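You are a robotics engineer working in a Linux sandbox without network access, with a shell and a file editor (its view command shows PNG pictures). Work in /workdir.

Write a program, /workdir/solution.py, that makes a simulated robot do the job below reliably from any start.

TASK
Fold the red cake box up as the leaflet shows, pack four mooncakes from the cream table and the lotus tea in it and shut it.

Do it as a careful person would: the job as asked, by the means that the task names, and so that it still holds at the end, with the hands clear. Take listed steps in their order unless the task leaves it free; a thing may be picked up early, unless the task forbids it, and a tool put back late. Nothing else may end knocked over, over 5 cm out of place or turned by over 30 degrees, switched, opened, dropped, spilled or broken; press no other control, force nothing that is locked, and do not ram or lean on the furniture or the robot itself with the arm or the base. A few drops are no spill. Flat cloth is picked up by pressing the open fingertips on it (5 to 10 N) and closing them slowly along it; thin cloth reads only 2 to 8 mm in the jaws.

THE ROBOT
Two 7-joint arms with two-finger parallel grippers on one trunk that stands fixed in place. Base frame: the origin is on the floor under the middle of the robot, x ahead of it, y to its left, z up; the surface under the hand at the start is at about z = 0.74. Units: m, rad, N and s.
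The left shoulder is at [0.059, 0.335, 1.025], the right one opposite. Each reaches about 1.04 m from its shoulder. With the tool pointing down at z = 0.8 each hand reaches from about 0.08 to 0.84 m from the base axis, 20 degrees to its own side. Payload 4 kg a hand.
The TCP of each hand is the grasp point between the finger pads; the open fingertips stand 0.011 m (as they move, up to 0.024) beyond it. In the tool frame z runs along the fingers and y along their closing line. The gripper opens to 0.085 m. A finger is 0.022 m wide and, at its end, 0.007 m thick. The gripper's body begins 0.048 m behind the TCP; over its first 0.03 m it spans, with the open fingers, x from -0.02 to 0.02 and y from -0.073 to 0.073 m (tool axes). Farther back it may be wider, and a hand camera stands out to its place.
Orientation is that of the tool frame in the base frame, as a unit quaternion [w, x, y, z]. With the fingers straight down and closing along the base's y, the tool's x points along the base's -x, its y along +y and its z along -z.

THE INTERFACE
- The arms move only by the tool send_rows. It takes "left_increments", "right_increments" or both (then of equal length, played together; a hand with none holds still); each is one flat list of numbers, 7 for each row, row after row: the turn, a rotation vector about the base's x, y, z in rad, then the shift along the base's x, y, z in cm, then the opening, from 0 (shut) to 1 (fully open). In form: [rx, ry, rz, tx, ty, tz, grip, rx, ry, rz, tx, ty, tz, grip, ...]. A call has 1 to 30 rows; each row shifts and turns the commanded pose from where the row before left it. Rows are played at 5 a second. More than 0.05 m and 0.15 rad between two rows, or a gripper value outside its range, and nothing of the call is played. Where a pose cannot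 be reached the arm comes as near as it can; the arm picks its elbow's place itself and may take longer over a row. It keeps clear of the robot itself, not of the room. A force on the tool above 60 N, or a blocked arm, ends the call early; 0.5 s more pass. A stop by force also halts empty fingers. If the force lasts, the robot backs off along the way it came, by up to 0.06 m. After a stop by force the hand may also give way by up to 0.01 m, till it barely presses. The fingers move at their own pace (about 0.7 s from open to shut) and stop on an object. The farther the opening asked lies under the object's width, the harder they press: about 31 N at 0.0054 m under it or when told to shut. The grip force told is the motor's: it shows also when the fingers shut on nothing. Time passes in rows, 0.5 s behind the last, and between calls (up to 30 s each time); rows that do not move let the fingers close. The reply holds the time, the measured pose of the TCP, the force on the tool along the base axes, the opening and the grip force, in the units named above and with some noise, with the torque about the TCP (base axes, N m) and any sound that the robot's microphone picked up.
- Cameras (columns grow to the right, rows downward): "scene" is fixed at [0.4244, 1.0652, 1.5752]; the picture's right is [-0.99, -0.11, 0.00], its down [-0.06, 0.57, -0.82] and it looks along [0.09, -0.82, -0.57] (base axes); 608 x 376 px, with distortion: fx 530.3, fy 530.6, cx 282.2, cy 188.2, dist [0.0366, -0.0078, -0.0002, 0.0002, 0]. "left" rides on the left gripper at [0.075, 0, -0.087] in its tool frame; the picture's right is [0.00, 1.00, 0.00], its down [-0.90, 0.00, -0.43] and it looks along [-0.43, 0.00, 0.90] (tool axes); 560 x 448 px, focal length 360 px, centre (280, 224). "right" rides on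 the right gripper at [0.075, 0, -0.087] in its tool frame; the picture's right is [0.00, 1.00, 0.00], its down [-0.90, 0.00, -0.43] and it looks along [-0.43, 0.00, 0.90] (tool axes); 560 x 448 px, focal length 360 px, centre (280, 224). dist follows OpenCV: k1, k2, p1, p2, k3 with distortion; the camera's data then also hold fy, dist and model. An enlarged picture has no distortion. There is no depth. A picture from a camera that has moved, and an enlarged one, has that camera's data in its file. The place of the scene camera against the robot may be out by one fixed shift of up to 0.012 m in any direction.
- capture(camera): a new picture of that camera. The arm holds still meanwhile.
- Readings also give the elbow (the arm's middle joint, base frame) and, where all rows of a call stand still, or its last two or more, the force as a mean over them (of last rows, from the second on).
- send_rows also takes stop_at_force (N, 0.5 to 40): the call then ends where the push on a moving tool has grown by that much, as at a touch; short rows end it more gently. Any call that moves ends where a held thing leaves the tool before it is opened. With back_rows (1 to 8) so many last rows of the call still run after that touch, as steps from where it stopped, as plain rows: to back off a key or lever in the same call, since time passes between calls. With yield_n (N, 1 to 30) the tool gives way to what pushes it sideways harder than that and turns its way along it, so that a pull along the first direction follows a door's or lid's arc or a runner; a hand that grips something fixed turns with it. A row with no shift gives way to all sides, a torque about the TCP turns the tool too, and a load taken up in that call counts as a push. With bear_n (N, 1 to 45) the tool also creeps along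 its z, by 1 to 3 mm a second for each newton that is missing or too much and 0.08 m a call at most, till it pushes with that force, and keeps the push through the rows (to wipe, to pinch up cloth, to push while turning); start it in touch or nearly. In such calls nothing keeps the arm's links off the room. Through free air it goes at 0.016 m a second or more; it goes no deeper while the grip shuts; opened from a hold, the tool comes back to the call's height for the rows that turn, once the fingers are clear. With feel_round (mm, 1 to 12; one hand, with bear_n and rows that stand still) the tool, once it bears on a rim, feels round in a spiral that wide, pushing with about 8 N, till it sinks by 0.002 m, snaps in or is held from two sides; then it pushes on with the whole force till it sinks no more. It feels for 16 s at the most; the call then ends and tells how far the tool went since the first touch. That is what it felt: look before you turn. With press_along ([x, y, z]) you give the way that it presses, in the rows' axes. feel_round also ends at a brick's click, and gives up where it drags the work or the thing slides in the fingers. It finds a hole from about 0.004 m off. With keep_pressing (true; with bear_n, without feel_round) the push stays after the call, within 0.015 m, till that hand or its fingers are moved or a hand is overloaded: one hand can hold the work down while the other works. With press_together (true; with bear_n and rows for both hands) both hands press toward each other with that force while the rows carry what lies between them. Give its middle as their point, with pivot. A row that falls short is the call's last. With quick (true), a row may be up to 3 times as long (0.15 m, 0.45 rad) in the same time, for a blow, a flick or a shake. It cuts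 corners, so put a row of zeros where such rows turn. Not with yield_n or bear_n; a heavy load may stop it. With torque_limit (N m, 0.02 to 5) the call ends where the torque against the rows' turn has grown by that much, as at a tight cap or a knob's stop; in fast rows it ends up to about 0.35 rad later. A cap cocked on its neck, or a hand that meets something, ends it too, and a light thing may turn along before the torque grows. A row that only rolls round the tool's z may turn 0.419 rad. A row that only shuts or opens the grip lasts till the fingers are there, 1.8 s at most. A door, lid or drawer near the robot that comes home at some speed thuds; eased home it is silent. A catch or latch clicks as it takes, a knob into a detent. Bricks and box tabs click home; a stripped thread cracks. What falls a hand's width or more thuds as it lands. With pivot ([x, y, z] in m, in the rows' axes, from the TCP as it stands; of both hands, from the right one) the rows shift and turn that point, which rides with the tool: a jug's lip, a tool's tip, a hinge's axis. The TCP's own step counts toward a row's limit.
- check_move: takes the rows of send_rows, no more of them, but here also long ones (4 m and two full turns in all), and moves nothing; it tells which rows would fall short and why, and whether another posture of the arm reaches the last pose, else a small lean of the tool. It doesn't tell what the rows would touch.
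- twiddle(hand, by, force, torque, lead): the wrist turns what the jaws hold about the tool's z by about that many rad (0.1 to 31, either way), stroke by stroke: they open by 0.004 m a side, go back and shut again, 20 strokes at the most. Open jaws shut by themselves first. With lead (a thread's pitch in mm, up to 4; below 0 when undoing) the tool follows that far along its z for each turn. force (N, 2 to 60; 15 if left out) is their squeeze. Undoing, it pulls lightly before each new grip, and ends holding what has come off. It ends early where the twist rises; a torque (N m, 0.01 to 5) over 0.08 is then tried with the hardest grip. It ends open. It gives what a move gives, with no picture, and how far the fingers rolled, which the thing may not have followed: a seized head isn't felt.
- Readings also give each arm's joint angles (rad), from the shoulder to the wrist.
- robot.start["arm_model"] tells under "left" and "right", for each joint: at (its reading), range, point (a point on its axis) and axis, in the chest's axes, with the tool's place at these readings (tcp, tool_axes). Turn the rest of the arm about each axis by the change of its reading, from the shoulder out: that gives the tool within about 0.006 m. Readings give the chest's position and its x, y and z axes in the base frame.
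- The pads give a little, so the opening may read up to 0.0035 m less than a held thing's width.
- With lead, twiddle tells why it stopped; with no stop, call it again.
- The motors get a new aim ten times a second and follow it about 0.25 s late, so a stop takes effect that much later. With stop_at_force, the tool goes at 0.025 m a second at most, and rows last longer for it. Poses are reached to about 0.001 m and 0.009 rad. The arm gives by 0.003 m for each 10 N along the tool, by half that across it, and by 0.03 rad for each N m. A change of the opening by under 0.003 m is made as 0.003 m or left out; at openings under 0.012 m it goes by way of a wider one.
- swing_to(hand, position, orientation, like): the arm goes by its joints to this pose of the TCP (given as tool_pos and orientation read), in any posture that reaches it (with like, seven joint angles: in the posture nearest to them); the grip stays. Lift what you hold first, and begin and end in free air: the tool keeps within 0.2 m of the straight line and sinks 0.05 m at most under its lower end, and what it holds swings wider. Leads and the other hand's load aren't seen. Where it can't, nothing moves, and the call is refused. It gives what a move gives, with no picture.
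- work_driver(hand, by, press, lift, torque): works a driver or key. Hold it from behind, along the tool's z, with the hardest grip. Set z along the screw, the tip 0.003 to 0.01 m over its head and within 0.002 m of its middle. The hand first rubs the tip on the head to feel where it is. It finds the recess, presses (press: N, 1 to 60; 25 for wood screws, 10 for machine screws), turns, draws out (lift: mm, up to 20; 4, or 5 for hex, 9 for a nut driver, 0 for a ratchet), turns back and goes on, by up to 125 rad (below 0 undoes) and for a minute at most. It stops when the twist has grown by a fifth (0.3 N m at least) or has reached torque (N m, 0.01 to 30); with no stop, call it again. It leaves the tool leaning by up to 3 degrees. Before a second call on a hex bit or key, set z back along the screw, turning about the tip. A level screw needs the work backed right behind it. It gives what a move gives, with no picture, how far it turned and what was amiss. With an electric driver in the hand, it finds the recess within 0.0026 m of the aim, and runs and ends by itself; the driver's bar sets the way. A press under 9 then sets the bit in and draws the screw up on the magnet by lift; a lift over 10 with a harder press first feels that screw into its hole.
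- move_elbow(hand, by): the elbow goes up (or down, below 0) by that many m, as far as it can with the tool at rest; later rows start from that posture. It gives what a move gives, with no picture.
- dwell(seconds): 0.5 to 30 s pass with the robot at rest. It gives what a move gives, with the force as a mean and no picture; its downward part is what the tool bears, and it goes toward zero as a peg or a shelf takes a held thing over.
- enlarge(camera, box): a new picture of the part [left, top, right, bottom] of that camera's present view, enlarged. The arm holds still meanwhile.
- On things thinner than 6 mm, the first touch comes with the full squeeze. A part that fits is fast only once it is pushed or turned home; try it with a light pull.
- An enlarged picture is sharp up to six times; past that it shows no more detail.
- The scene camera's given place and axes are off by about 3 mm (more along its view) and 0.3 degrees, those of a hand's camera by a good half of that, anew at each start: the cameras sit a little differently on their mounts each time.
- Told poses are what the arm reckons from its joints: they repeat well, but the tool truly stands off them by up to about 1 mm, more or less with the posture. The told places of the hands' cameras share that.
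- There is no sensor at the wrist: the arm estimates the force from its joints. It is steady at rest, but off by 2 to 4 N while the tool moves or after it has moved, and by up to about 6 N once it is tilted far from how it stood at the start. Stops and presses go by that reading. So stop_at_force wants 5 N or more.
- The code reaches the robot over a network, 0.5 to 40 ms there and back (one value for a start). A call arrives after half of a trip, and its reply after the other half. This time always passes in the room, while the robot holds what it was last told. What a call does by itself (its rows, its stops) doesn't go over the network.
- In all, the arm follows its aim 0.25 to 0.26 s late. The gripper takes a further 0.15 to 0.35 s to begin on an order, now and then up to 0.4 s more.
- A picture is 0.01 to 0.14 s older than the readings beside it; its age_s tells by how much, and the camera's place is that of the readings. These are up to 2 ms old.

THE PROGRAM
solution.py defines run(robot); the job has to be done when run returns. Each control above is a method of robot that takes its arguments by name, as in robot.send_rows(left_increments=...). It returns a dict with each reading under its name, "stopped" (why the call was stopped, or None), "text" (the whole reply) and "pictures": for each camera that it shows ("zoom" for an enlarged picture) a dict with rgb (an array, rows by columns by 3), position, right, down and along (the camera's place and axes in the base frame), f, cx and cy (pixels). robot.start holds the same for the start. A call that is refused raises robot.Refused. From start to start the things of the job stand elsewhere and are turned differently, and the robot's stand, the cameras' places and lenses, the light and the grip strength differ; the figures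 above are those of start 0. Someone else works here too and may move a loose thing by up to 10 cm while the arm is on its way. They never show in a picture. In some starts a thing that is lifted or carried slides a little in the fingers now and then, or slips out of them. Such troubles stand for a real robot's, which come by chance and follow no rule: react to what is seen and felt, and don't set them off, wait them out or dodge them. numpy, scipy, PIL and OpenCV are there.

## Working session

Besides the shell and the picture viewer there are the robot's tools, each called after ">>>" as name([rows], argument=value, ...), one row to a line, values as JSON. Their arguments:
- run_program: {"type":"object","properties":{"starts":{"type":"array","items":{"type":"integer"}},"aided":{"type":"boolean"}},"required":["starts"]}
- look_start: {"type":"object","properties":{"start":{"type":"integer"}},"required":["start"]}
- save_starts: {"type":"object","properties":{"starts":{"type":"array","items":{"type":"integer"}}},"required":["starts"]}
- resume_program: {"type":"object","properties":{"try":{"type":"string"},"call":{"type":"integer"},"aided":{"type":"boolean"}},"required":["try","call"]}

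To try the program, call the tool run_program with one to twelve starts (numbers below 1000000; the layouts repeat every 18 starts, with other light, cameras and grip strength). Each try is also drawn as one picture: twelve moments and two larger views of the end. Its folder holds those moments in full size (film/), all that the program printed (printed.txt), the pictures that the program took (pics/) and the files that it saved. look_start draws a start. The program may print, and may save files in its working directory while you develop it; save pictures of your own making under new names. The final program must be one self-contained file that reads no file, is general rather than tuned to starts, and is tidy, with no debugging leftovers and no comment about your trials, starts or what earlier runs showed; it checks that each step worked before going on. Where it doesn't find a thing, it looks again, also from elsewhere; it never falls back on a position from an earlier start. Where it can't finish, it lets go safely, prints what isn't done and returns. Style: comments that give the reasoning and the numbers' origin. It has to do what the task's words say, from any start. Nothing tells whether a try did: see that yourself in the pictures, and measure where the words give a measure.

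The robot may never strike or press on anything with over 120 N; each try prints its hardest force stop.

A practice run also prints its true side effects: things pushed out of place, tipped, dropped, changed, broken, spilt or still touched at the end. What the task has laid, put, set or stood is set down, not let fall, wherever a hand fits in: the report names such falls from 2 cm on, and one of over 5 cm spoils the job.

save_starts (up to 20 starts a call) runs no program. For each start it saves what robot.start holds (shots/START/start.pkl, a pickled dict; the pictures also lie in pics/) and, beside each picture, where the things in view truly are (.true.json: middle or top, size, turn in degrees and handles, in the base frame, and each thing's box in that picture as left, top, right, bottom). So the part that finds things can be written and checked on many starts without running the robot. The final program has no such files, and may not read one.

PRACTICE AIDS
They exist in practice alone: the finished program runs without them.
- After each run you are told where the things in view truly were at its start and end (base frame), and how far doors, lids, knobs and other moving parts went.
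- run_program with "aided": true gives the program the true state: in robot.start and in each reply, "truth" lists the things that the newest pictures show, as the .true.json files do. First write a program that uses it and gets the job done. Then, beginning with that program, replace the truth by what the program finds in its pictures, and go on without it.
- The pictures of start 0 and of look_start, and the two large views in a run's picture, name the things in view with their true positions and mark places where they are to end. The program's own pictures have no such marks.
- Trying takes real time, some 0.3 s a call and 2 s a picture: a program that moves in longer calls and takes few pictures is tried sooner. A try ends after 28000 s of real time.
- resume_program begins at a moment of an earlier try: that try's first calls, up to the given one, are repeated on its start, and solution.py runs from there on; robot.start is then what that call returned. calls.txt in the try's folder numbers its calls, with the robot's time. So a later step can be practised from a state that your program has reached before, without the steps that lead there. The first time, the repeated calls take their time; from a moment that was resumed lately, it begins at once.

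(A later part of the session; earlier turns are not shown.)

View /workdir/runs/047_start7/film.png

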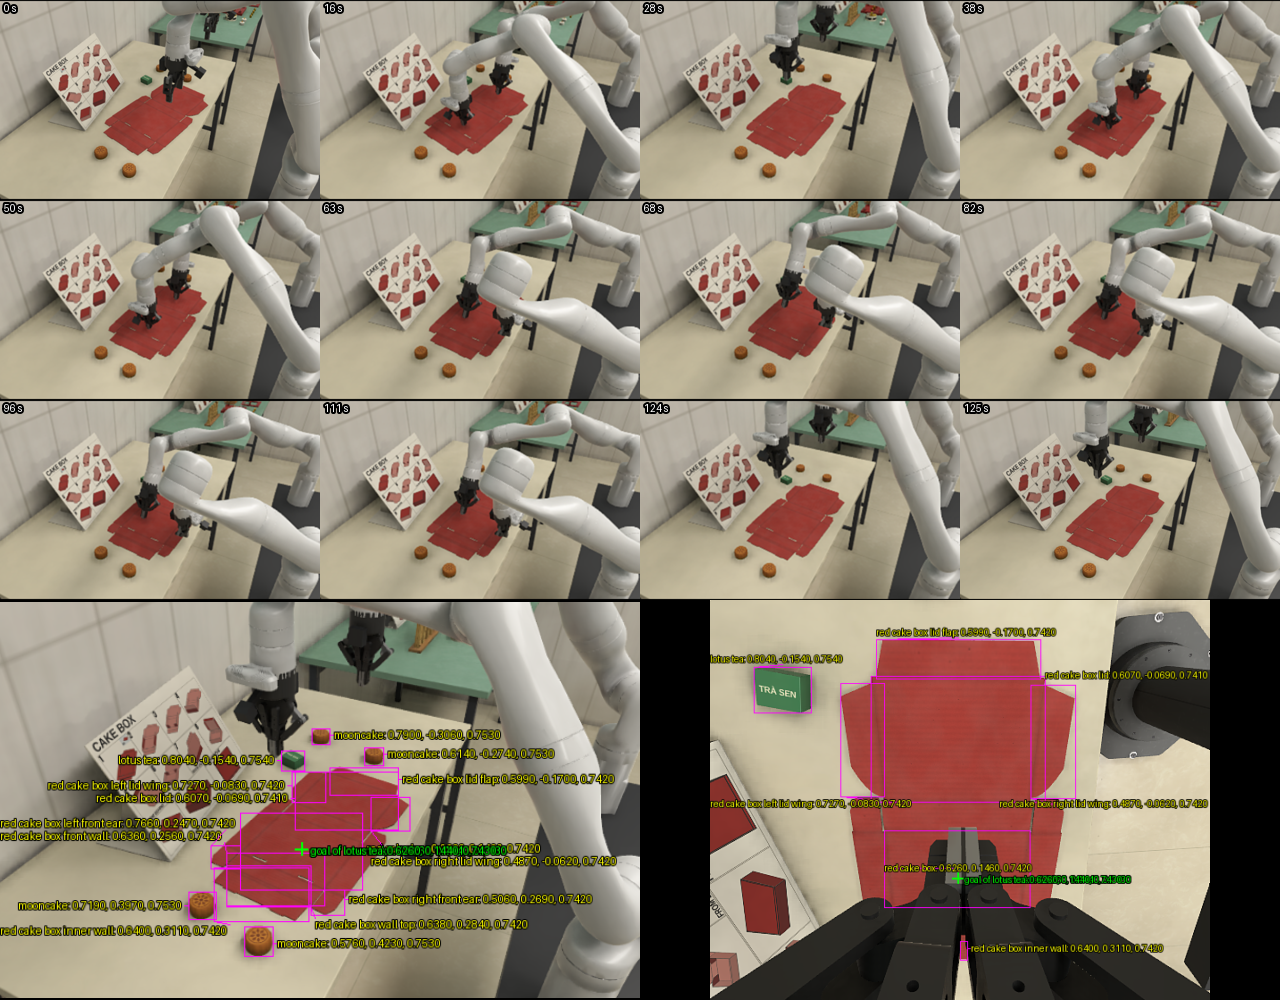

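```bash
cd /workdir; ls; wc -l src/* dev/*; cat src/10_base.py src/20_card.py
```

```text
dev
pics
runs
shots
solution.py
src
start0
tools
view
   69 src/10_base.py
   66 src/20_card.py
  228 src/30_sight.py
  199 src/40_arms.py
  169 src/50_job.py
  287 src/60_fold.py
   13 dev/crease.py
   21 dev/e1.py
   37 dev/e2.py
   14 dev/e3.py
   14 dev/e4.py
   46 dev/hook.py
   28 dev/kin.py
   81 dev/lib0.py
  111 dev/lib1.py
   12 dev/m1.py
   15 dev/m2.py
   72 dev/p1.py
   40 dev/p2.py
   93 dev/p3.py
   37 dev/s1.py
   42 dev/s2.py
   10 dev/s3.py
   26 dev/s4.py
   13 dev/s5.py
    4 dev/s6.py
   13 dev/s7.py
    9 dev/s8.py
   15 dev/s9.py
   11 dev/survey.py
 1795 total
"""Fold the red cake box, pack four mooncakes and the lotus tea, and shut it.

Lengths are in mm, angles in degrees, forces in N. Most poses are given in the box's frame: the
origin lies on the table under the middle of the box's floor, +Y points to the front wall, -Y to
the lid and +X to the "far" side wall. The blank is first slid round till these axes are the
robot's, so that each hand always meets each crease in the same way.
"""
import re
from collections import namedtuple

import cv2
import numpy as np
from scipy.spatial.transform import Rotation

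TABLE = 740.0                                  # height of the table top, from the task's text
HANDS = ("left", "right")
SIDE = {"left": 1, "right": -1}                # on which side of the robot (+-y) a hand belongs
OTHER = {"left": "right", "right": "left"}
UP = np.array([0.0, 0.0, 1.0])


class Trouble(Exception):
    """A step did not go as it should; the message says how."""


def vec(*values):
    return np.array(values, float)


def sin(degrees):
    return np.sin(np.radians(degrees))


def cos(degrees):
    return np.cos(np.radians(degrees))


def bearing(v):
    return np.degrees(np.arctan2(v[1], v[0]))


def wrap(degrees):
    return (degrees + 180) % 360 - 180


def turn(axis, degrees):
    return Rotation.from_rotvec(np.radians(degrees) * np.asarray(axis, float)).as_matrix()


def spin(degrees):
    """Rotation about the vertical."""
    c, s = cos(degrees), sin(degrees)
    return np.array([[c, -s, 0], [s, c, 0], [0, 0, 1]])


class Frame:
    """A place on the table and a heading, against the robot's base."""

    def __init__(self, x=0.0, y=0.0, heading=0.0):
        self.place = vec(x, y, heading)
        self.origin, self.heading, self.axes = vec(x, y, TABLE), heading, spin(heading)

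    def to_base(self, points):
        return np.asarray(points, float) @ self.axes.T + self.origin

    def from_base(self, points):
        return (np.asarray(points, float) - self.origin) @ self.axes


# ------------------------------------------------------------------------------------------------
# The card. All its measures are taken from pictures of the flat blank.

CARD = 3.0                    # thickness; each crease turns about the middle of it
HALF_X, HALF_Y = 106.5, 86.5  # from the middle of the floor to its creases
WALL = 48.0                   # crease to crease, front and back wall
WALL_TOP = 6.8                # the strip between the front wall and the inner wall
LID = 163.0

# A panel hangs on its parent by a crease through `hinge` and extends `length` along `out`. Its
# outline is in (along the crease, out from it) and begins and ends on the crease.
Panel = namedtuple("Panel", "parent hinge out length outline")


def panel(parent, hinge, out, outline):
    outline = np.array(outline, float)
    return Panel(parent, vec(*hinge, CARD / 2), vec(*out, 0), outline[:, 1].max(), outline)


def both_ways(half):
    return half + [(-s, d) for s, d in half[::-1]]


def make_panels():
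    panels = {
        "front wall": panel("floor", (0, HALF_Y), (0, 1), both_ways([(108, 0), (108, WALL)])),
        "wall top": panel("front wall", (0, HALF_Y + WALL), (0, 1),
                          both_ways([(104, 0), (104, WALL_TOP)])),
        "inner wall": panel("wall top", (0, HALF_Y + WALL + WALL_TOP), (0, 1),
                            both_ways([(103.5, 0), (101, 45.2)])),
        "back wall": panel("floor", (0, -HALF_Y), (0, -1), both_ways([(108, 0), (108, WALL)])),
        "lid": panel("back wall", (0, -HALF_Y - WALL), (0, -1), both_ways([(102, 0), (102, LID)])),
        "flap": panel("lid", (0, -HALF_Y - WALL - LID), (0, -1), both_ways([(97.5, 0), (86, 40)])),
    }
    wing = [(3.5, 0), (6, 8), (11, 15), (20, 24), (34, 33), (51, 40.5), (141, 40.5), (156, 0)]
    for name, sx in (("far", 1), ("near", -1)):
        panels[name + " side"] = panel("floor", (sx * HALF_X, 0), (sx, 0),
                                       both_ways([(84.5, 0), (84.5, 47)]))
        panels[name + " wing"] = panel("lid", (sx * 102, -HALF_Y - WALL), (sx, 0),
                                       [(sx * s, d) for s, d in wing])
        for end, sy, length in (("front", 1, 59.5), ("back", -1, 54.5)):
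            ear = [(2.5, 0), (2.5, length), (35.5, length), (45.5, length - 20), (45.5, 0)]
            panels[f"{name} {end} ear"] = panel(name + " side", (sx * HALF_X, sy * 83), (0, sy),
                                                [(sx * sy * s, d) for s, d in ear])
    return panels


PANELS = make_panels()
FLOOR = np.array([(HALF_X, HALF_Y), (HALF_X, -HALF_Y), (-HALF_X, -HALF_Y), (-HALF_X, HALF_Y)])


def card_shape(angles):
    """Middle surface and inner normal of each panel, in the box's frame, with the creases folded
    by `angles`."""
    placed = {"floor": (np.eye(3), np.zeros(3))}
    shape = {"floor": (np.c_[FLOOR, np.full(4, CARD / 2)], UP)}
    for name, p in PANELS.items():
        along = np.cross(p.out, UP)
        fold = turn(along, angles.get(name, 0))
        axes, shift = placed[p.parent]
        axes, shift = placed[name] = axes @ fold, shift + axes @ (p.hinge - fold @ p.hinge)
        flat = p.hinge + np.outer(p.outline[:, 0], along) + np.outer(p.outline[:, 1], p.out)
        shape[name] = flat @ axes.T + shift, axes[:, 2]
    return shape
```

```bash
cd /workdir; cat src/30_sight.py
```

```text
# ------------------------------------------------------------------------------------------------
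# Seeing. There is no depth, so things are found by drawing their known shapes into a picture and
# shifting them till they cover their own colour best.

def ramp(value, low, high):
    return np.clip((value - low) / (high - low), 0, 1)


def climb(score, start, steps, halvings):
    """Pattern search for the highest score, with steps that are halved as it closes in."""
    best, top = np.array(start, float), score(start)
    for k in range(halvings + 1):
        moves = [sign * row for row in np.diag(steps) / 2 ** k for sign in (1, -1)]
        for _ in range(12):
            before = top
            for move in moves:
                value = score(best + move)
                if value > top:
                    best, top = best + move, value
            if top == before:
                break
    return best, top


class View:
    """One picture of a hand's camera. `white` is the table's colour in that camera."""

    def __init__(self, picture, white=None):
        self.axes = np.array([picture["right"], picture["down"], picture["along"]], float)
        self.eye = np.array(picture["position"]) * 1000
        self.f, self.centre = picture["f"], vec(picture["cx"], picture["cy"]) - 0.5
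        rgb = cv2.GaussianBlur(picture["rgb"].astype(np.float32), (0, 0), 0.7)
        if white is None:
            green = rgb[..., 1]
            white = np.median(rgb[green >= np.percentile(green, 60)], axis=0)
        self.white = white
        r, g, b = np.moveaxis(rgb * (white.mean() / white).astype(np.float32), -1, 0)
        self.grey = g
        # Colour ratios do not depend on the light's strength. Against a grey table the card has
        # red 0.5 and yellow 0, a cake red 0.25 and yellow 0.3, and the tea red -0.35.
        red, yellow = (r - g) / (r + g + 10), (g - b) / (g + b + 10)
        self.card = ramp(red, 0.12, 0.32) * (1 - ramp(yellow, 0.06, 0.16))
        self.colour = {"cake": ramp(red, 0.03, 0.11) * ramp(yellow, 0.08, 0.18),
                       "tea": ramp(-red, 0.07, 0.2)}
        # The grippers are black and may hide anything, so such pixels count neither way.
        self.clear = ramp(np.maximum(r, g), 0.18 * white.mean(), 0.3 * white.mean())

    def pixels(self, points):
        p = (points - self.eye) @ self.axes.T
        return self.centre + self.f * p[..., :2] / np.maximum(p[..., 2:], 20)

    def ground(self, pixel, height):
        """The point at this height over the table that is seen at the pixel."""
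        ray = np.r_[(np.asarray(pixel) - self.centre) / self.f, 1] @ self.axes
        return self.eye + ray * (TABLE + height - self.eye[2]) / min(ray[2], -0.05)

    def evidence(self, share):
        return (share - (1 - share) * self.clear).astype(np.float32)

    def paint(self, canvas, points, value):
        corners = np.round(self.pixels(points) * 16).astype(np.int32)
        cv2.fillPoly(canvas, [corners], value, cv2.LINE_8, 4)

    def draw_card(self, shape, frame):
        """Where the card should look red: the faces turned to the camera, less the cut edges that
        point up, which are brown. These edges show an ear against the red floor behind it."""
        canvas = np.zeros(self.grey.shape, np.uint8)
        edges = []
        for name, (points, normal) in shape.items():
            points, normal = frame.to_base(points), frame.axes @ normal
            skin = normal * CARD / 2 * np.sign(normal @ (self.eye - points[0]))
            self.paint(canvas, points + skin, 1)
            if abs(normal[2]) < 0.8 and name.endswith(("side", "ear", "wing", "flap")):
                middle = points[:, 2].mean()
                    if min(a[2], b[2]) > middle and abs(a[2] - b[2]) < np.linalg.norm(a - b) / 2:
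                        edges.append(np.array([a + skin, b + skin, b - skin, a - skin]))
        for edge in edges:
            self.paint(canvas, edge, 0)
        return canvas


def covered(evidence, canvas):
    return cv2.mean(evidence, canvas)[0] * cv2.countNonZero(canvas)


class CardFit:
    """Fits the card's place and the angles of its creases to some views."""

    def __init__(self, views):
        self.views = views
        self.evidence = [cv2.GaussianBlur(v.evidence(v.card), (0, 0), 0.8) for v in views]

    def score(self, shape, frame):
        return sum(covered(e, v.draw_card(shape, frame)) for v, e in zip(self.views, self.evidence))

    def place(self, frame, angles, step=16):
        shape = card_shape(angles)
        # One degree moves the card's outline by about 3 mm.
        best, _ = climb(lambda p: self.score(shape, Frame(*p)), frame.place,
                        [step, step, step / 3], int(np.log2(step / 0.25)))
        return Frame(*best)

    def align(self, frame, angles):
        """Each camera sits 2 mm or so off its told place, which would read as 2 degrees on a wall.
        So the views are shifted to agree on the mean of where they see the card."""
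        shape = card_shape(angles)
        shifts = [climb(lambda d: covered(e, v.draw_card(shape, Frame(*frame.place + np.r_[d, 0]))),
                        (0, 0), (2, 2), 3)[0] for v, e in zip(self.views, self.evidence)]
        mean = np.mean(shifts, axis=0)
        for view, shift in zip(self.views, shifts):
            view.eye[:2] -= np.clip(shift - mean, -5, 5)
        return self.place(Frame(*frame.place + np.r_[mean, 0]), angles, 1)

    def search(self):
        """The flat blank, wherever it lies: its area's middle is 68 mm from the floor's."""
        view = max(self.views, key=lambda v: v.card.sum())
        count, _, stats, middles = cv2.connectedComponentsWithStats(np.uint8(view.card > 0.5))
        if count < 2:
            raise Trouble("no red card in sight")
        middle = view.ground(middles[1 + np.argmax(stats[1:, cv2.CC_STAT_AREA])], CARD)
        shape = card_shape({})
        guesses = [vec(*(middle + spin(a) @ vec(0, 68, 0))[:2], a) for a in range(-180, 180, 20)]
        fits = [climb(lambda p: self.score(shape, Frame(*p)), g, [40, 40, 10], 1) for g in guesses]
        return self.place(Frame(*max(fits, key=lambda fit: fit[1])[0]), {})

    def angle(self, frame, angles, name, low, high):
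        def score(angle):
            return self.score(card_shape({**angles, name: angle}), frame)
        rough = max(np.arange(low, high + 1, 3), key=score)
        return float(max(rough + np.arange(-2, 2.1, 0.5), key=score))

    def quality(self, frame, angles):
        """The share of the drawn card that is red indeed, and how many pixels tell."""
        shape = card_shape(angles)
        red = told = 0
        for view in self.views:
            canvas = view.draw_card(shape, frame)
            card = np.maximum(view.card, np.maximum(*view.colour.values()))
            red += covered(card, canvas)
            told += covered(np.maximum(card, view.clear), canvas)
        return red / max(told, 1), told


def table_edge(views):
    """x of the table's front edge, or None. It runs across the robot's front, and is the farthest
    sharp line that crosses the whole of a view."""
    xs, ys = np.arange(220.0, 520.0), np.arange(-600.0, 600.0, 4)
    grid = np.stack([*np.meshgrid(xs, ys, indexing="ij"), np.full((len(xs), len(ys)), TABLE)], -1)
    steps = []
    for view in views:
        uv = view.pixels(grid).astype(np.float32)
        free = view.clear * (1 - cv2.dilate(view.card, np.ones((9, 9))))
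        grey, free = (cv2.remap(np.float32(image), uv[..., 0], uv[..., 1], cv2.INTER_LINEAR)
                      for image in (np.log(view.grey + 5), free))
        step = grey[3:] - grey[:-3]
        steps.append(np.ma.array(step, mask=np.minimum(free[3:], free[:-3]) < 0.95))
    step = np.ma.concatenate(steps, axis=1)
    strength = np.abs(np.ma.median(step, axis=1).filled(0)) * (step.count(axis=1) > 60)
    lines = np.flatnonzero(strength > 0.025)      # grain and soft shadows stay under 0.01
    if len(lines) == 0:
        return None
    first = max(lines[-1] - 4, 0)
    return xs[first + np.argmax(strength[first:lines[-1] + 1])] + 1.5


# What is packed, as measured in pictures: cakes 52 across and 27 high, the tea 50 x 40 x 28. Each
# way that a thing can lie is (length, width, height); the first is the usual one.
POSTURES = {"cake": [(52, 52, 27), (52, 27, 52)], "tea": [(50, 40, 28), (50, 28, 40), (40, 28, 50)]}
Item = namedtuple("Item", "kind at heading size match")


def corners(kind, size):
    if kind == "tea":
        unit = [(x, y, z) for x in (-1, 1) for y in (-1, 1) for z in (-1, 1)]
    else:
        ring = [(cos(a), sin(a)) for a in range(0, 360, 20)]
        flat = size == POSTURES["cake"][0]
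        unit = [(c, s, k) if flat else (c, k, s) for c, s in ring for k in (-1, 1)]
    return (np.array(unit) + UP) * size / 2


def fit_item(view, kind, blob, floor):
    """The place, heading and posture in which the thing's outline fits the blob best."""
    evidence = cv2.GaussianBlur(view.evidence(blob), (0, 0), 1.0)
    middle = np.argwhere(blob > 0.5).mean(axis=0)[::-1]

    def outline(points, place):
        canvas = np.zeros(blob.shape, np.uint8)
        uv = view.pixels(Frame(*place).to_base(points + UP * floor))
        cv2.fillConvexPoly(canvas, cv2.convexHull(np.int32(np.round(uv * 16))), 1, cv2.LINE_8, 4)
        return canvas

    fits = []
    for size in POSTURES[kind]:
        points, at = corners(kind, size), view.ground(middle, floor + size[2] / 2)[:2]

        def score(place):
            return covered(evidence, outline(points, place))
        start = max((vec(*at, a) for a in range(0, 180, 15)), key=score)
        place, top = climb(score, start, [4, 4, 8], 3)
        # An odd posture has to fit clearly better, as shade or glare may eat into a blob.
        fits.append((top / blob.sum() - 0.08 * (size != POSTURES[kind][0]), place, size))
    match, place, size = max(fits, key=lambda fit: fit[0])
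    return Item(kind, place[:2], place[2], size, match)


def find_items(view, floor_at=lambda point: 0):
    """Cakes and tea in a view. `floor_at` tells how high over the table a thing there stands."""
    items = []
    for kind, share in view.colour.items():
        # Opening removes the card's thin brown edges; the hull fills print, pattern and glare.
        mask = cv2.morphologyEx(np.uint8(share > 0.5), cv2.MORPH_CLOSE, np.ones((3, 3)))
        mask = cv2.morphologyEx(mask, cv2.MORPH_OPEN, np.ones((4, 4)))
        for contour in cv2.findContours(mask, cv2.RETR_EXTERNAL, cv2.CHAIN_APPROX_SIMPLE)[0]:
            hull = cv2.convexHull(contour)
            at = view.ground(hull[:, 0].mean(axis=0), 14)
            area = cv2.contourArea(hull) * (np.linalg.norm(at - view.eye) / view.f) ** 2
            # From above either thing covers about 2100 mm2. Beyond the hands' reach stand
            # other tables, whose things are not ours.
            if 900 < area < 4200 and 250 < at[0] < 1020 and abs(at[1]) < 650:
                blob = cv2.fillConvexPoly(np.zeros(mask.shape, np.float32), hull, 1)
                item = fit_item(view, kind, blob, floor_at(at))
                if item.match > 0.4:
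                    items.append(item)
    return items
```

```bash
cd /workdir; cat src/40_arms.py src/50_job.py
```

```text
# ------------------------------------------------------------------------------------------------
# Moving. A pose is (x, y, z, yaw, lean x, lean y, gap): the point between the fingertips, the turn
# about the vertical, how far and which way the wrist leans out from over the tips, and the jaws'
# opening. With yaw 0 the jaws close along y and the camera is on the robot's side of the hand.

SHOULDER = {"left": vec(59, 335, 1025), "right": vec(59, -335, 1025)}
WRIST = 309.0           # behind the TCP, and
ARM = 724.0             # the most from shoulder to wrist, less a reserve: both from arm_model
OPEN = 85.0
FINGER = 11.0           # half the fingers' width, where they end square
ROUND = 3.5             # across their thickness they end round, with this radius


def tool(yaw, lean=(0, 0)):
    return turn((-lean[1], lean[0], 0), 1) @ spin(yaw) @ np.diag([-1.0, 1.0, -1.0])


def pose(at, yaw, lean=(0, 0), gap=0.0, by=(0, 0, 0)):
    """The pose that puts the point `by` (tool axes, from between the tips) at `at`."""
    return np.r_[np.asarray(at, float) - tool(yaw, lean) @ by, yaw, lean, gap]


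def moved(p, x=0, y=0, z=0, gap=None):
    return np.r_[p[:3] + (x, y, z), p[3:6], p[6] if gap is None else gap]


def finger_length(gap):
    """The fingers swing on links, so the tips stand 11 (open) to 24 (shut) beyond the TCP."""
    return np.sqrt(57.5 ** 2 - (gap / 2 - 5.5) ** 2) - 33


def tcp(p):
    axes = tool(p[3], p[4:6])
    return p[:3] - axes[:, 2] * finger_length(p[6]), axes


def within_reach(hand, p):
    """The base-frame pose, with a yaw that the last joint allows, and leant toward the shoulder as
    far as the arm needs to get there."""
    p = p.copy()
    p[3] = SIDE[hand] * np.clip(SIDE[hand] * p[3], -20, 283)
    for _ in range(4):
        point, axes = tcp(p)
        arm = point - WRIST * axes[:, 2] - SHOULDER[hand]
        excess = np.linalg.norm(arm) - ARM
        if excess > 0:
            p[4:6] -= arm[:2] / np.linalg.norm(arm[:2]) * np.degrees(excess / WRIST)
    return p


class Arms:
    """Moves the hands through poses given in `frame`, and tells their readings in it."""

    def __init__(self, robot):
        self.robot, self.state, self.frame = robot, robot.start, Frame()
        self.clicks = 0
        self.aim = {}                              # the commanded poses, in the base frame
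        for hand in HANDS:
            self.take_aim(hand, 135 * SIDE[hand], np.clip(self.gap(hand), 0, OPEN))

    def call(self, control, **arguments):
        try:
            self.state = getattr(self.robot, control)(**arguments)
        except self.robot.Refused as refusal:
            raise Trouble(f"{control} was refused: {refusal}") from refusal
        self.clicks += sum(line.count("click") for line in self.state["text"].splitlines()
                           if line.startswith("heard"))

    def wait(self, seconds):
        self.call("dwell", seconds=seconds)

    def gap(self, hand):
        return self.state[hand + "_finger_gap"] * 1000

    def squeeze(self, hand):
        return self.state[hand + "_finger_force"]

    def force(self, hand):
        return np.array(self.state[hand + "_force"]) @ self.frame.axes

    def measured(self, hand, gap):
        w, x, y, z = self.state[hand + "_orientation"]
        axes = Rotation.from_quat([x, y, z, w]).as_matrix()
        point = np.array(self.state[hand + "_tool_pos"]) * 1000
        return point + axes[:, 2] * finger_length(gap), axes

    def tip(self, hand, by=(0, 0, 0)):
        """Where a point of the fingers is. The arm is springy, so under load this is not the aim."""
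        point, axes = self.measured(hand, self.gap(hand))
        return self.frame.from_base(point + axes @ by)

    def take_aim(self, hand, yaw_near, gap):
        """Makes the measured pose the commanded one, as the robot does after a stop."""
        point, axes = self.measured(hand, gap)
        back = -axes[:, 2]
        lean = back[:2] / np.sinc(np.arccos(min(back[2], 1)) / np.pi) * 180 / np.pi
        yaw = bearing(turn((lean[1], -lean[0], 0), 1) @ -axes[:, 0])
        self.aim[hand] = np.r_[point, yaw_near + wrap(yaw - yaw_near), lean, gap]

    def to_base(self, p):
        f = self.frame
        return np.r_[f.to_base(p[:3]), p[3] + f.heading, f.axes[:2, :2] @ p[4:6], p[6]]

    def now(self, hand):
        f, p = self.frame, self.aim[hand]
        return np.r_[f.from_base(p[:3]), p[3] - f.heading, p[4:6] @ f.axes[:2, :2], p[6]]

    def rows(self, paths, step, degrees):
        """The hands' paths cut into rows of at most so many mm and degrees, played together."""
        count = max(len(path) for path in paths.values())
        paths = {hand: np.array([self.aim[hand]] + path + path[-1:] * (count - len(path)))
                 for hand, path in paths.items()}
        rows = {hand: [] for hand in paths}
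        for k in range(count):
            legs = [path[k + 1] - path[k] for path in paths.values()]
            cuts = max(max(np.linalg.norm(leg[:3]) / step,
                           (abs(leg[3]) + np.hypot(*leg[4:6])) / degrees) for leg in legs)
            cuts = max(int(np.ceil(cuts - 1e-6)), 1)
            for (hand, path), leg in zip(paths.items(), legs):
                rows[hand] += [within_reach(hand, path[k] + leg * (j + 1) / cuts)
                               for j in range(cuts)]
        return rows

    def increments(self, hand, rows):
        numbers = []
        for p in rows:
            (start, start_axes), (end, end_axes) = tcp(self.aim[hand]), tcp(p)
            numbers += [*Rotation.from_matrix(end_axes @ start_axes.T).as_rotvec(),
                        *(end - start) / 10, np.clip(p[6] / OPEN, 0, 1)]
            self.aim[hand] = p
        return [float(n) for n in numbers]

    def go(self, paths, step=35, degrees=7.5, carrying=False, **options):
        """Takes the hands through their lists of poses. Raises Trouble where the robot stops."""
        rows = self.rows({hand: [within_reach(hand, self.to_base(p)) for p in path]
                          for hand, path in paths.items()}, step, degrees)
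        for _ in range(12):
            left_over = len(next(iter(rows.values())))
            if left_over == 0:
                return
            count = int(np.ceil(left_over / np.ceil(left_over / 30)))
            self.call("send_rows", **options,
                      **{hand + "_increments": self.increments(hand, path[:count])
                         for hand, path in rows.items()})
            why = self.state["stopped"]
            if not why and "out of reach" not in self.state["text"]:
                rows = {hand: path[count:] for hand, path in rows.items()}
                continue
            row = re.search(r"row (\d+)", why or self.state["text"])
            row = min(int(row[1]), count) - 1 if row else count - 1
            rest = {hand: rows[hand][row:] if hand in rows else [self.aim[hand]] for hand in HANDS}
            for hand in HANDS if why else rows:
                self.take_aim(hand, rest[hand][0][3], rest[hand][0][6])
            if carrying or "held thing left" not in (why or ""):
                raise Trouble(why or "a pose was out of reach")
            # Card that slides off a finger counts as a lost load. That stop takes the pressure
            # off both hands, so both go on to their aims.
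            rows = self.rows(rest, step, degrees)
        raise Trouble("the move was stopped again and again")

    def move(self, hand, *path, **options):
        self.go({hand: list(path)}, **options)

    def travel(self, goals):
        """Through free air, in long rows, to one pose for each hand."""
        self.go({hand: [p] for hand, p in goals.items()}, step=50, degrees=20, quick=True)
        # Increments add up, so an error that a stop left behind would stay. Here it is taken out.
        off = [hand for hand, p in goals.items() if np.linalg.norm(self.tip(hand) - p[:3]) > 2.5]
        if off:
            print('   off', [(h, self.tip(h) - goals[h][:3]) for h in off])
            for hand in off:
                self.take_aim(hand, self.aim[hand][3], goals[hand][6])
            self.go({hand: [goals[hand]] for hand in off})

    def lower(self, hand, p):
        """Down to a pose that should be in free air; meeting something on the way is Trouble."""
        self.move(hand, p, stop_at_force=10)

    def press(self, hand, p, newtons):
        """From above the pose `p`, where the fingers touch, presses straight down."""
        self.lower(hand, moved(p, z=6))
        free = self.force(hand)
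        aim = moved(p, z=-0.45 * newtons)
        self.move(hand, p, aim, step=5)
        # The arm gives about 0.65 mm per N, and pushes sideways as it does; both are corrected.
        for _ in range(4):
            missing = UP * newtons - (self.force(hand) - free)
            if np.abs(missing).max() < 3.5:
                break
            aim = moved(aim, *np.clip(-missing * (0.4, 0.4, 0.65), -12, 12))
            self.move(hand, aim, step=6)


def fingertip(at, yaw, lean=(0, 0)):
    """The pose with the shut fingers' lowest point at `at`."""
    slope = tool(yaw, lean)[2, 0]
    return pose(at, yaw, lean, by=(-FINGER * np.sign(slope) * (abs(slope) > 0.1), 0, 0))


# ------------------------------------------------------------------------------------------------
# Keeping track of the box.

# The arms' joints with the hands over the table and the elbows up and out, as they mostly start.
EASY_JOINTS = {"left": [-0.18, 0.47, -0.70, 1.45, 0.31, 1.33, 2.60],
               "right": [-0.43, 0.60, -0.95, 1.46, 0.49, 1.33, 2.58]}
# Between steps each hand waits over its half of the card, its camera outward. From there it sees
# 330 of the card's length past its fingers and 650 across, so together they see all of it.
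WATCH = {"left": pose((0, 95, 295), 270), "right": pose((0, -255, 295), -270)}


class Job:
    """The robot, and what is known of the box: its frame and the angles of its creases."""

    def __init__(self, robot):
        self.robot, self.arms = robot, Arms(robot)
        self.white = dict.fromkeys(HANDS)
        self.angles = dict.fromkeys(PANELS, 0.0)
        self.edge = None
        self.items = []                  # cakes and tea as last seen
        self.pinned = None               # the hand that holds the card down, its pose and its tip

    def view(self, hand):
        picture = self.robot.capture(camera=hand)["pictures"][hand]
        view = View(picture, self.white[hand])
        self.white[hand] = view.white
        return view

    def stand_back(self):
        """Both hands go straight up, clear of the walls, and on to where they watch."""
        arms = self.arms
        paths = {hand: [arms.now(hand)] for hand in HANDS}
        if self.pinned:
            # Its aim lies deep and to one side. Lifted from there it would drag the card along.
            hand, before = self.pinned
            paths[hand][0][:3] = arms.tip(hand) + 2 * UP
            self.pinned = None
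        if min(path[0][2] for path in paths.values()) < 70:
            arms.go({hand: [p, moved(p, z=max(75 - p[2], 0))] for hand, (p,) in paths.items()})
        arms.travel(WATCH)

    def look(self, unknown):
        """Finds the box again, and the angles of the creases in `unknown` within their ranges."""
        def fit_angles():
            for name, (low, high) in unknown.items():
                self.angles[name] = fit.angle(frame, self.angles, name, low, high)

        for _ in range(2):
            self.stand_back()
            self.views = [self.view(hand) for hand in HANDS]
            fit, frame = CardFit(self.views), self.arms.frame
            for step in (16, 2):
                fit_angles()
                frame = fit.place(frame, self.angles, step)
            for _ in range(2):
                frame = fit.align(frame, self.angles)
                fit_angles()
            shift, self.arms.frame = frame.place - self.arms.frame.place, frame
            # Far from where it was expected, the box was seen only in part.
            if np.hypot(*shift[:2]) < 40 and abs(shift[2]) < 10:
                break

    def begin(self, hand, ready, pin, newtons):
        """Brings a hand to the pose `ready`, and the other to hold the card down at `pin`. The card
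        slides on the table under 0.4 of the force that it is held with."""
        arms, other = self.arms, OTHER[hand]
        arms.travel({hand: ready, other: moved(pin, z=30)})
        self.pinned = other, arms.frame.to_base(pin[:3])
        arms.press(other, pin, newtons)
        self.pinned = other, arms.frame.to_base(arms.tip(other))

    def follow_pin(self):
        """The pinning finger goes along with the card, and so tells how far that has slid."""
        hand, before = self.pinned
        now = self.arms.frame.to_base(self.arms.tip(hand))
        self.arms.frame = Frame(*self.arms.frame.place + np.r_[(now - before)[:2], 0])
        self.pinned = hand, now


def find_blank(job):
    """Looks the table over from high up: for its edge, the blank, and what lies about."""
    arms = job.arms
    for hand in HANDS:
        joints = np.array(arms.state[hand + "_joint angles"])
        if np.abs(joints - EASY_JOINTS[hand])[:6].max() > 1:
            arms.call("swing_to", hand=hand, position=[0.45, 0.25 * SIDE[hand], 1.1],
                      orientation=[0, 0, 1, 0], like=EASY_JOINTS[hand])
            arms.take_aim(hand, 0, arms.aim[hand][6])
    views = []
    for x, lean in ((420, 0), (620, -20)):
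        arms.go({hand: [pose((x, 240 * SIDE[hand], 370), 0, (lean, 0))] for hand in HANDS})
        views += [job.view(hand) for hand in HANDS]
    job.edge = table_edge(views[:2])
    for view in views:
        note_items(job, view)
    arms.frame = CardFit(views[:2]).search()


def note_items(job, view):
    for item in find_items(view):
        job.items = [old for old in job.items if np.linalg.norm(old.at - item.at) > 35] + [item]


def work_area():
    """Outline of the blank with the places where a finger comes down beside it, as points."""
    outlines = [points[:, :2] for points, _ in card_shape({}).values()]
    edges = [np.linspace(a, b, 6) for o in outlines for a, b in zip(o, np.roll(o, 1, axis=0))]
    landings = [(sx * x, y) for sx in (1, -1) for x, y in ((190, 15), (178, -225))]
    return np.vstack(edges), np.array(landings + [(0, 222), (0, -373)])


def choose_place(job):
    """Where the blank is best worked on: square to the robot, as near as the table's edge leaves
    room for a finger, and clear of the cakes there and on the way."""
    outline, landings = work_area()
    things = np.array([[*item.at, TABLE] for item in job.items]).reshape(-1, 3)
    start = job.arms.frame.place

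    def room(points, place):
        local = Frame(*place).from_base(things)[:, None, :2]
        return np.linalg.norm(local - points, axis=2).min(initial=100) - 30

    def merit(place):
        way = min(room(outline, start + (place - start) * k / 4) for k in (1, 2, 3, 4))
        # The far side is in easy reach of both hands with the floor's middle near y = 40.
        return (min(way, 12) + 2 * min(room(landings, place), 12)
                - 0.2 * (place[0] - job.edge) - 0.05 * abs(place[1] - 40))

    return Frame(*max((vec(job.edge + x, y, 0) for x in (180, 190, 200)
                       for y in range(-60, 171, 10)), key=merit))


def slide(job, goal):
    """Slides the card with one finger on its floor and one on its lid; they grip better than the
    table does."""
    arms, start = job.arms, job.arms.frame
    spots = {hand: fingertip((0, y, CARD), 270 * SIDE[hand], (0, 8 * SIDE[hand]))
             for hand, y in (("left", 45), ("right", -230))}
    arms.travel({hand: moved(p, z=30) for hand, p in spots.items()})
    for hand in HANDS:
        arms.press(hand, spots[hand], 15)
    held = {hand: arms.now(hand) for hand in HANDS}
    for share in (1 / 3, 2 / 3, 1):
        arms.frame = Frame(*start.place + (goal.place - start.place) * share)
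        aims = {}
        for hand, p in held.items():
            # The card lags some 8 mm behind the aim.
            way = p[:3] - goal.from_base(start.to_base(p[:3]))
            aims[hand] = [moved(p, *way * 8 / max(np.linalg.norm(way), 8))]
        arms.go(aims, step=14)
    say(job, 'slid')


def put_in_place(job):
    for _ in range(3):
        x, y, heading = job.arms.frame.place - job.goal.place
        if -7 < x < 12 and abs(y) < 12 and abs(heading) < 4:
            break
        slide(job, job.goal)
        job.look({})


def lay_out(job):
    find_blank(job)
    job.look({})
    job.goal = choose_place(job)
    put_in_place(job)
```

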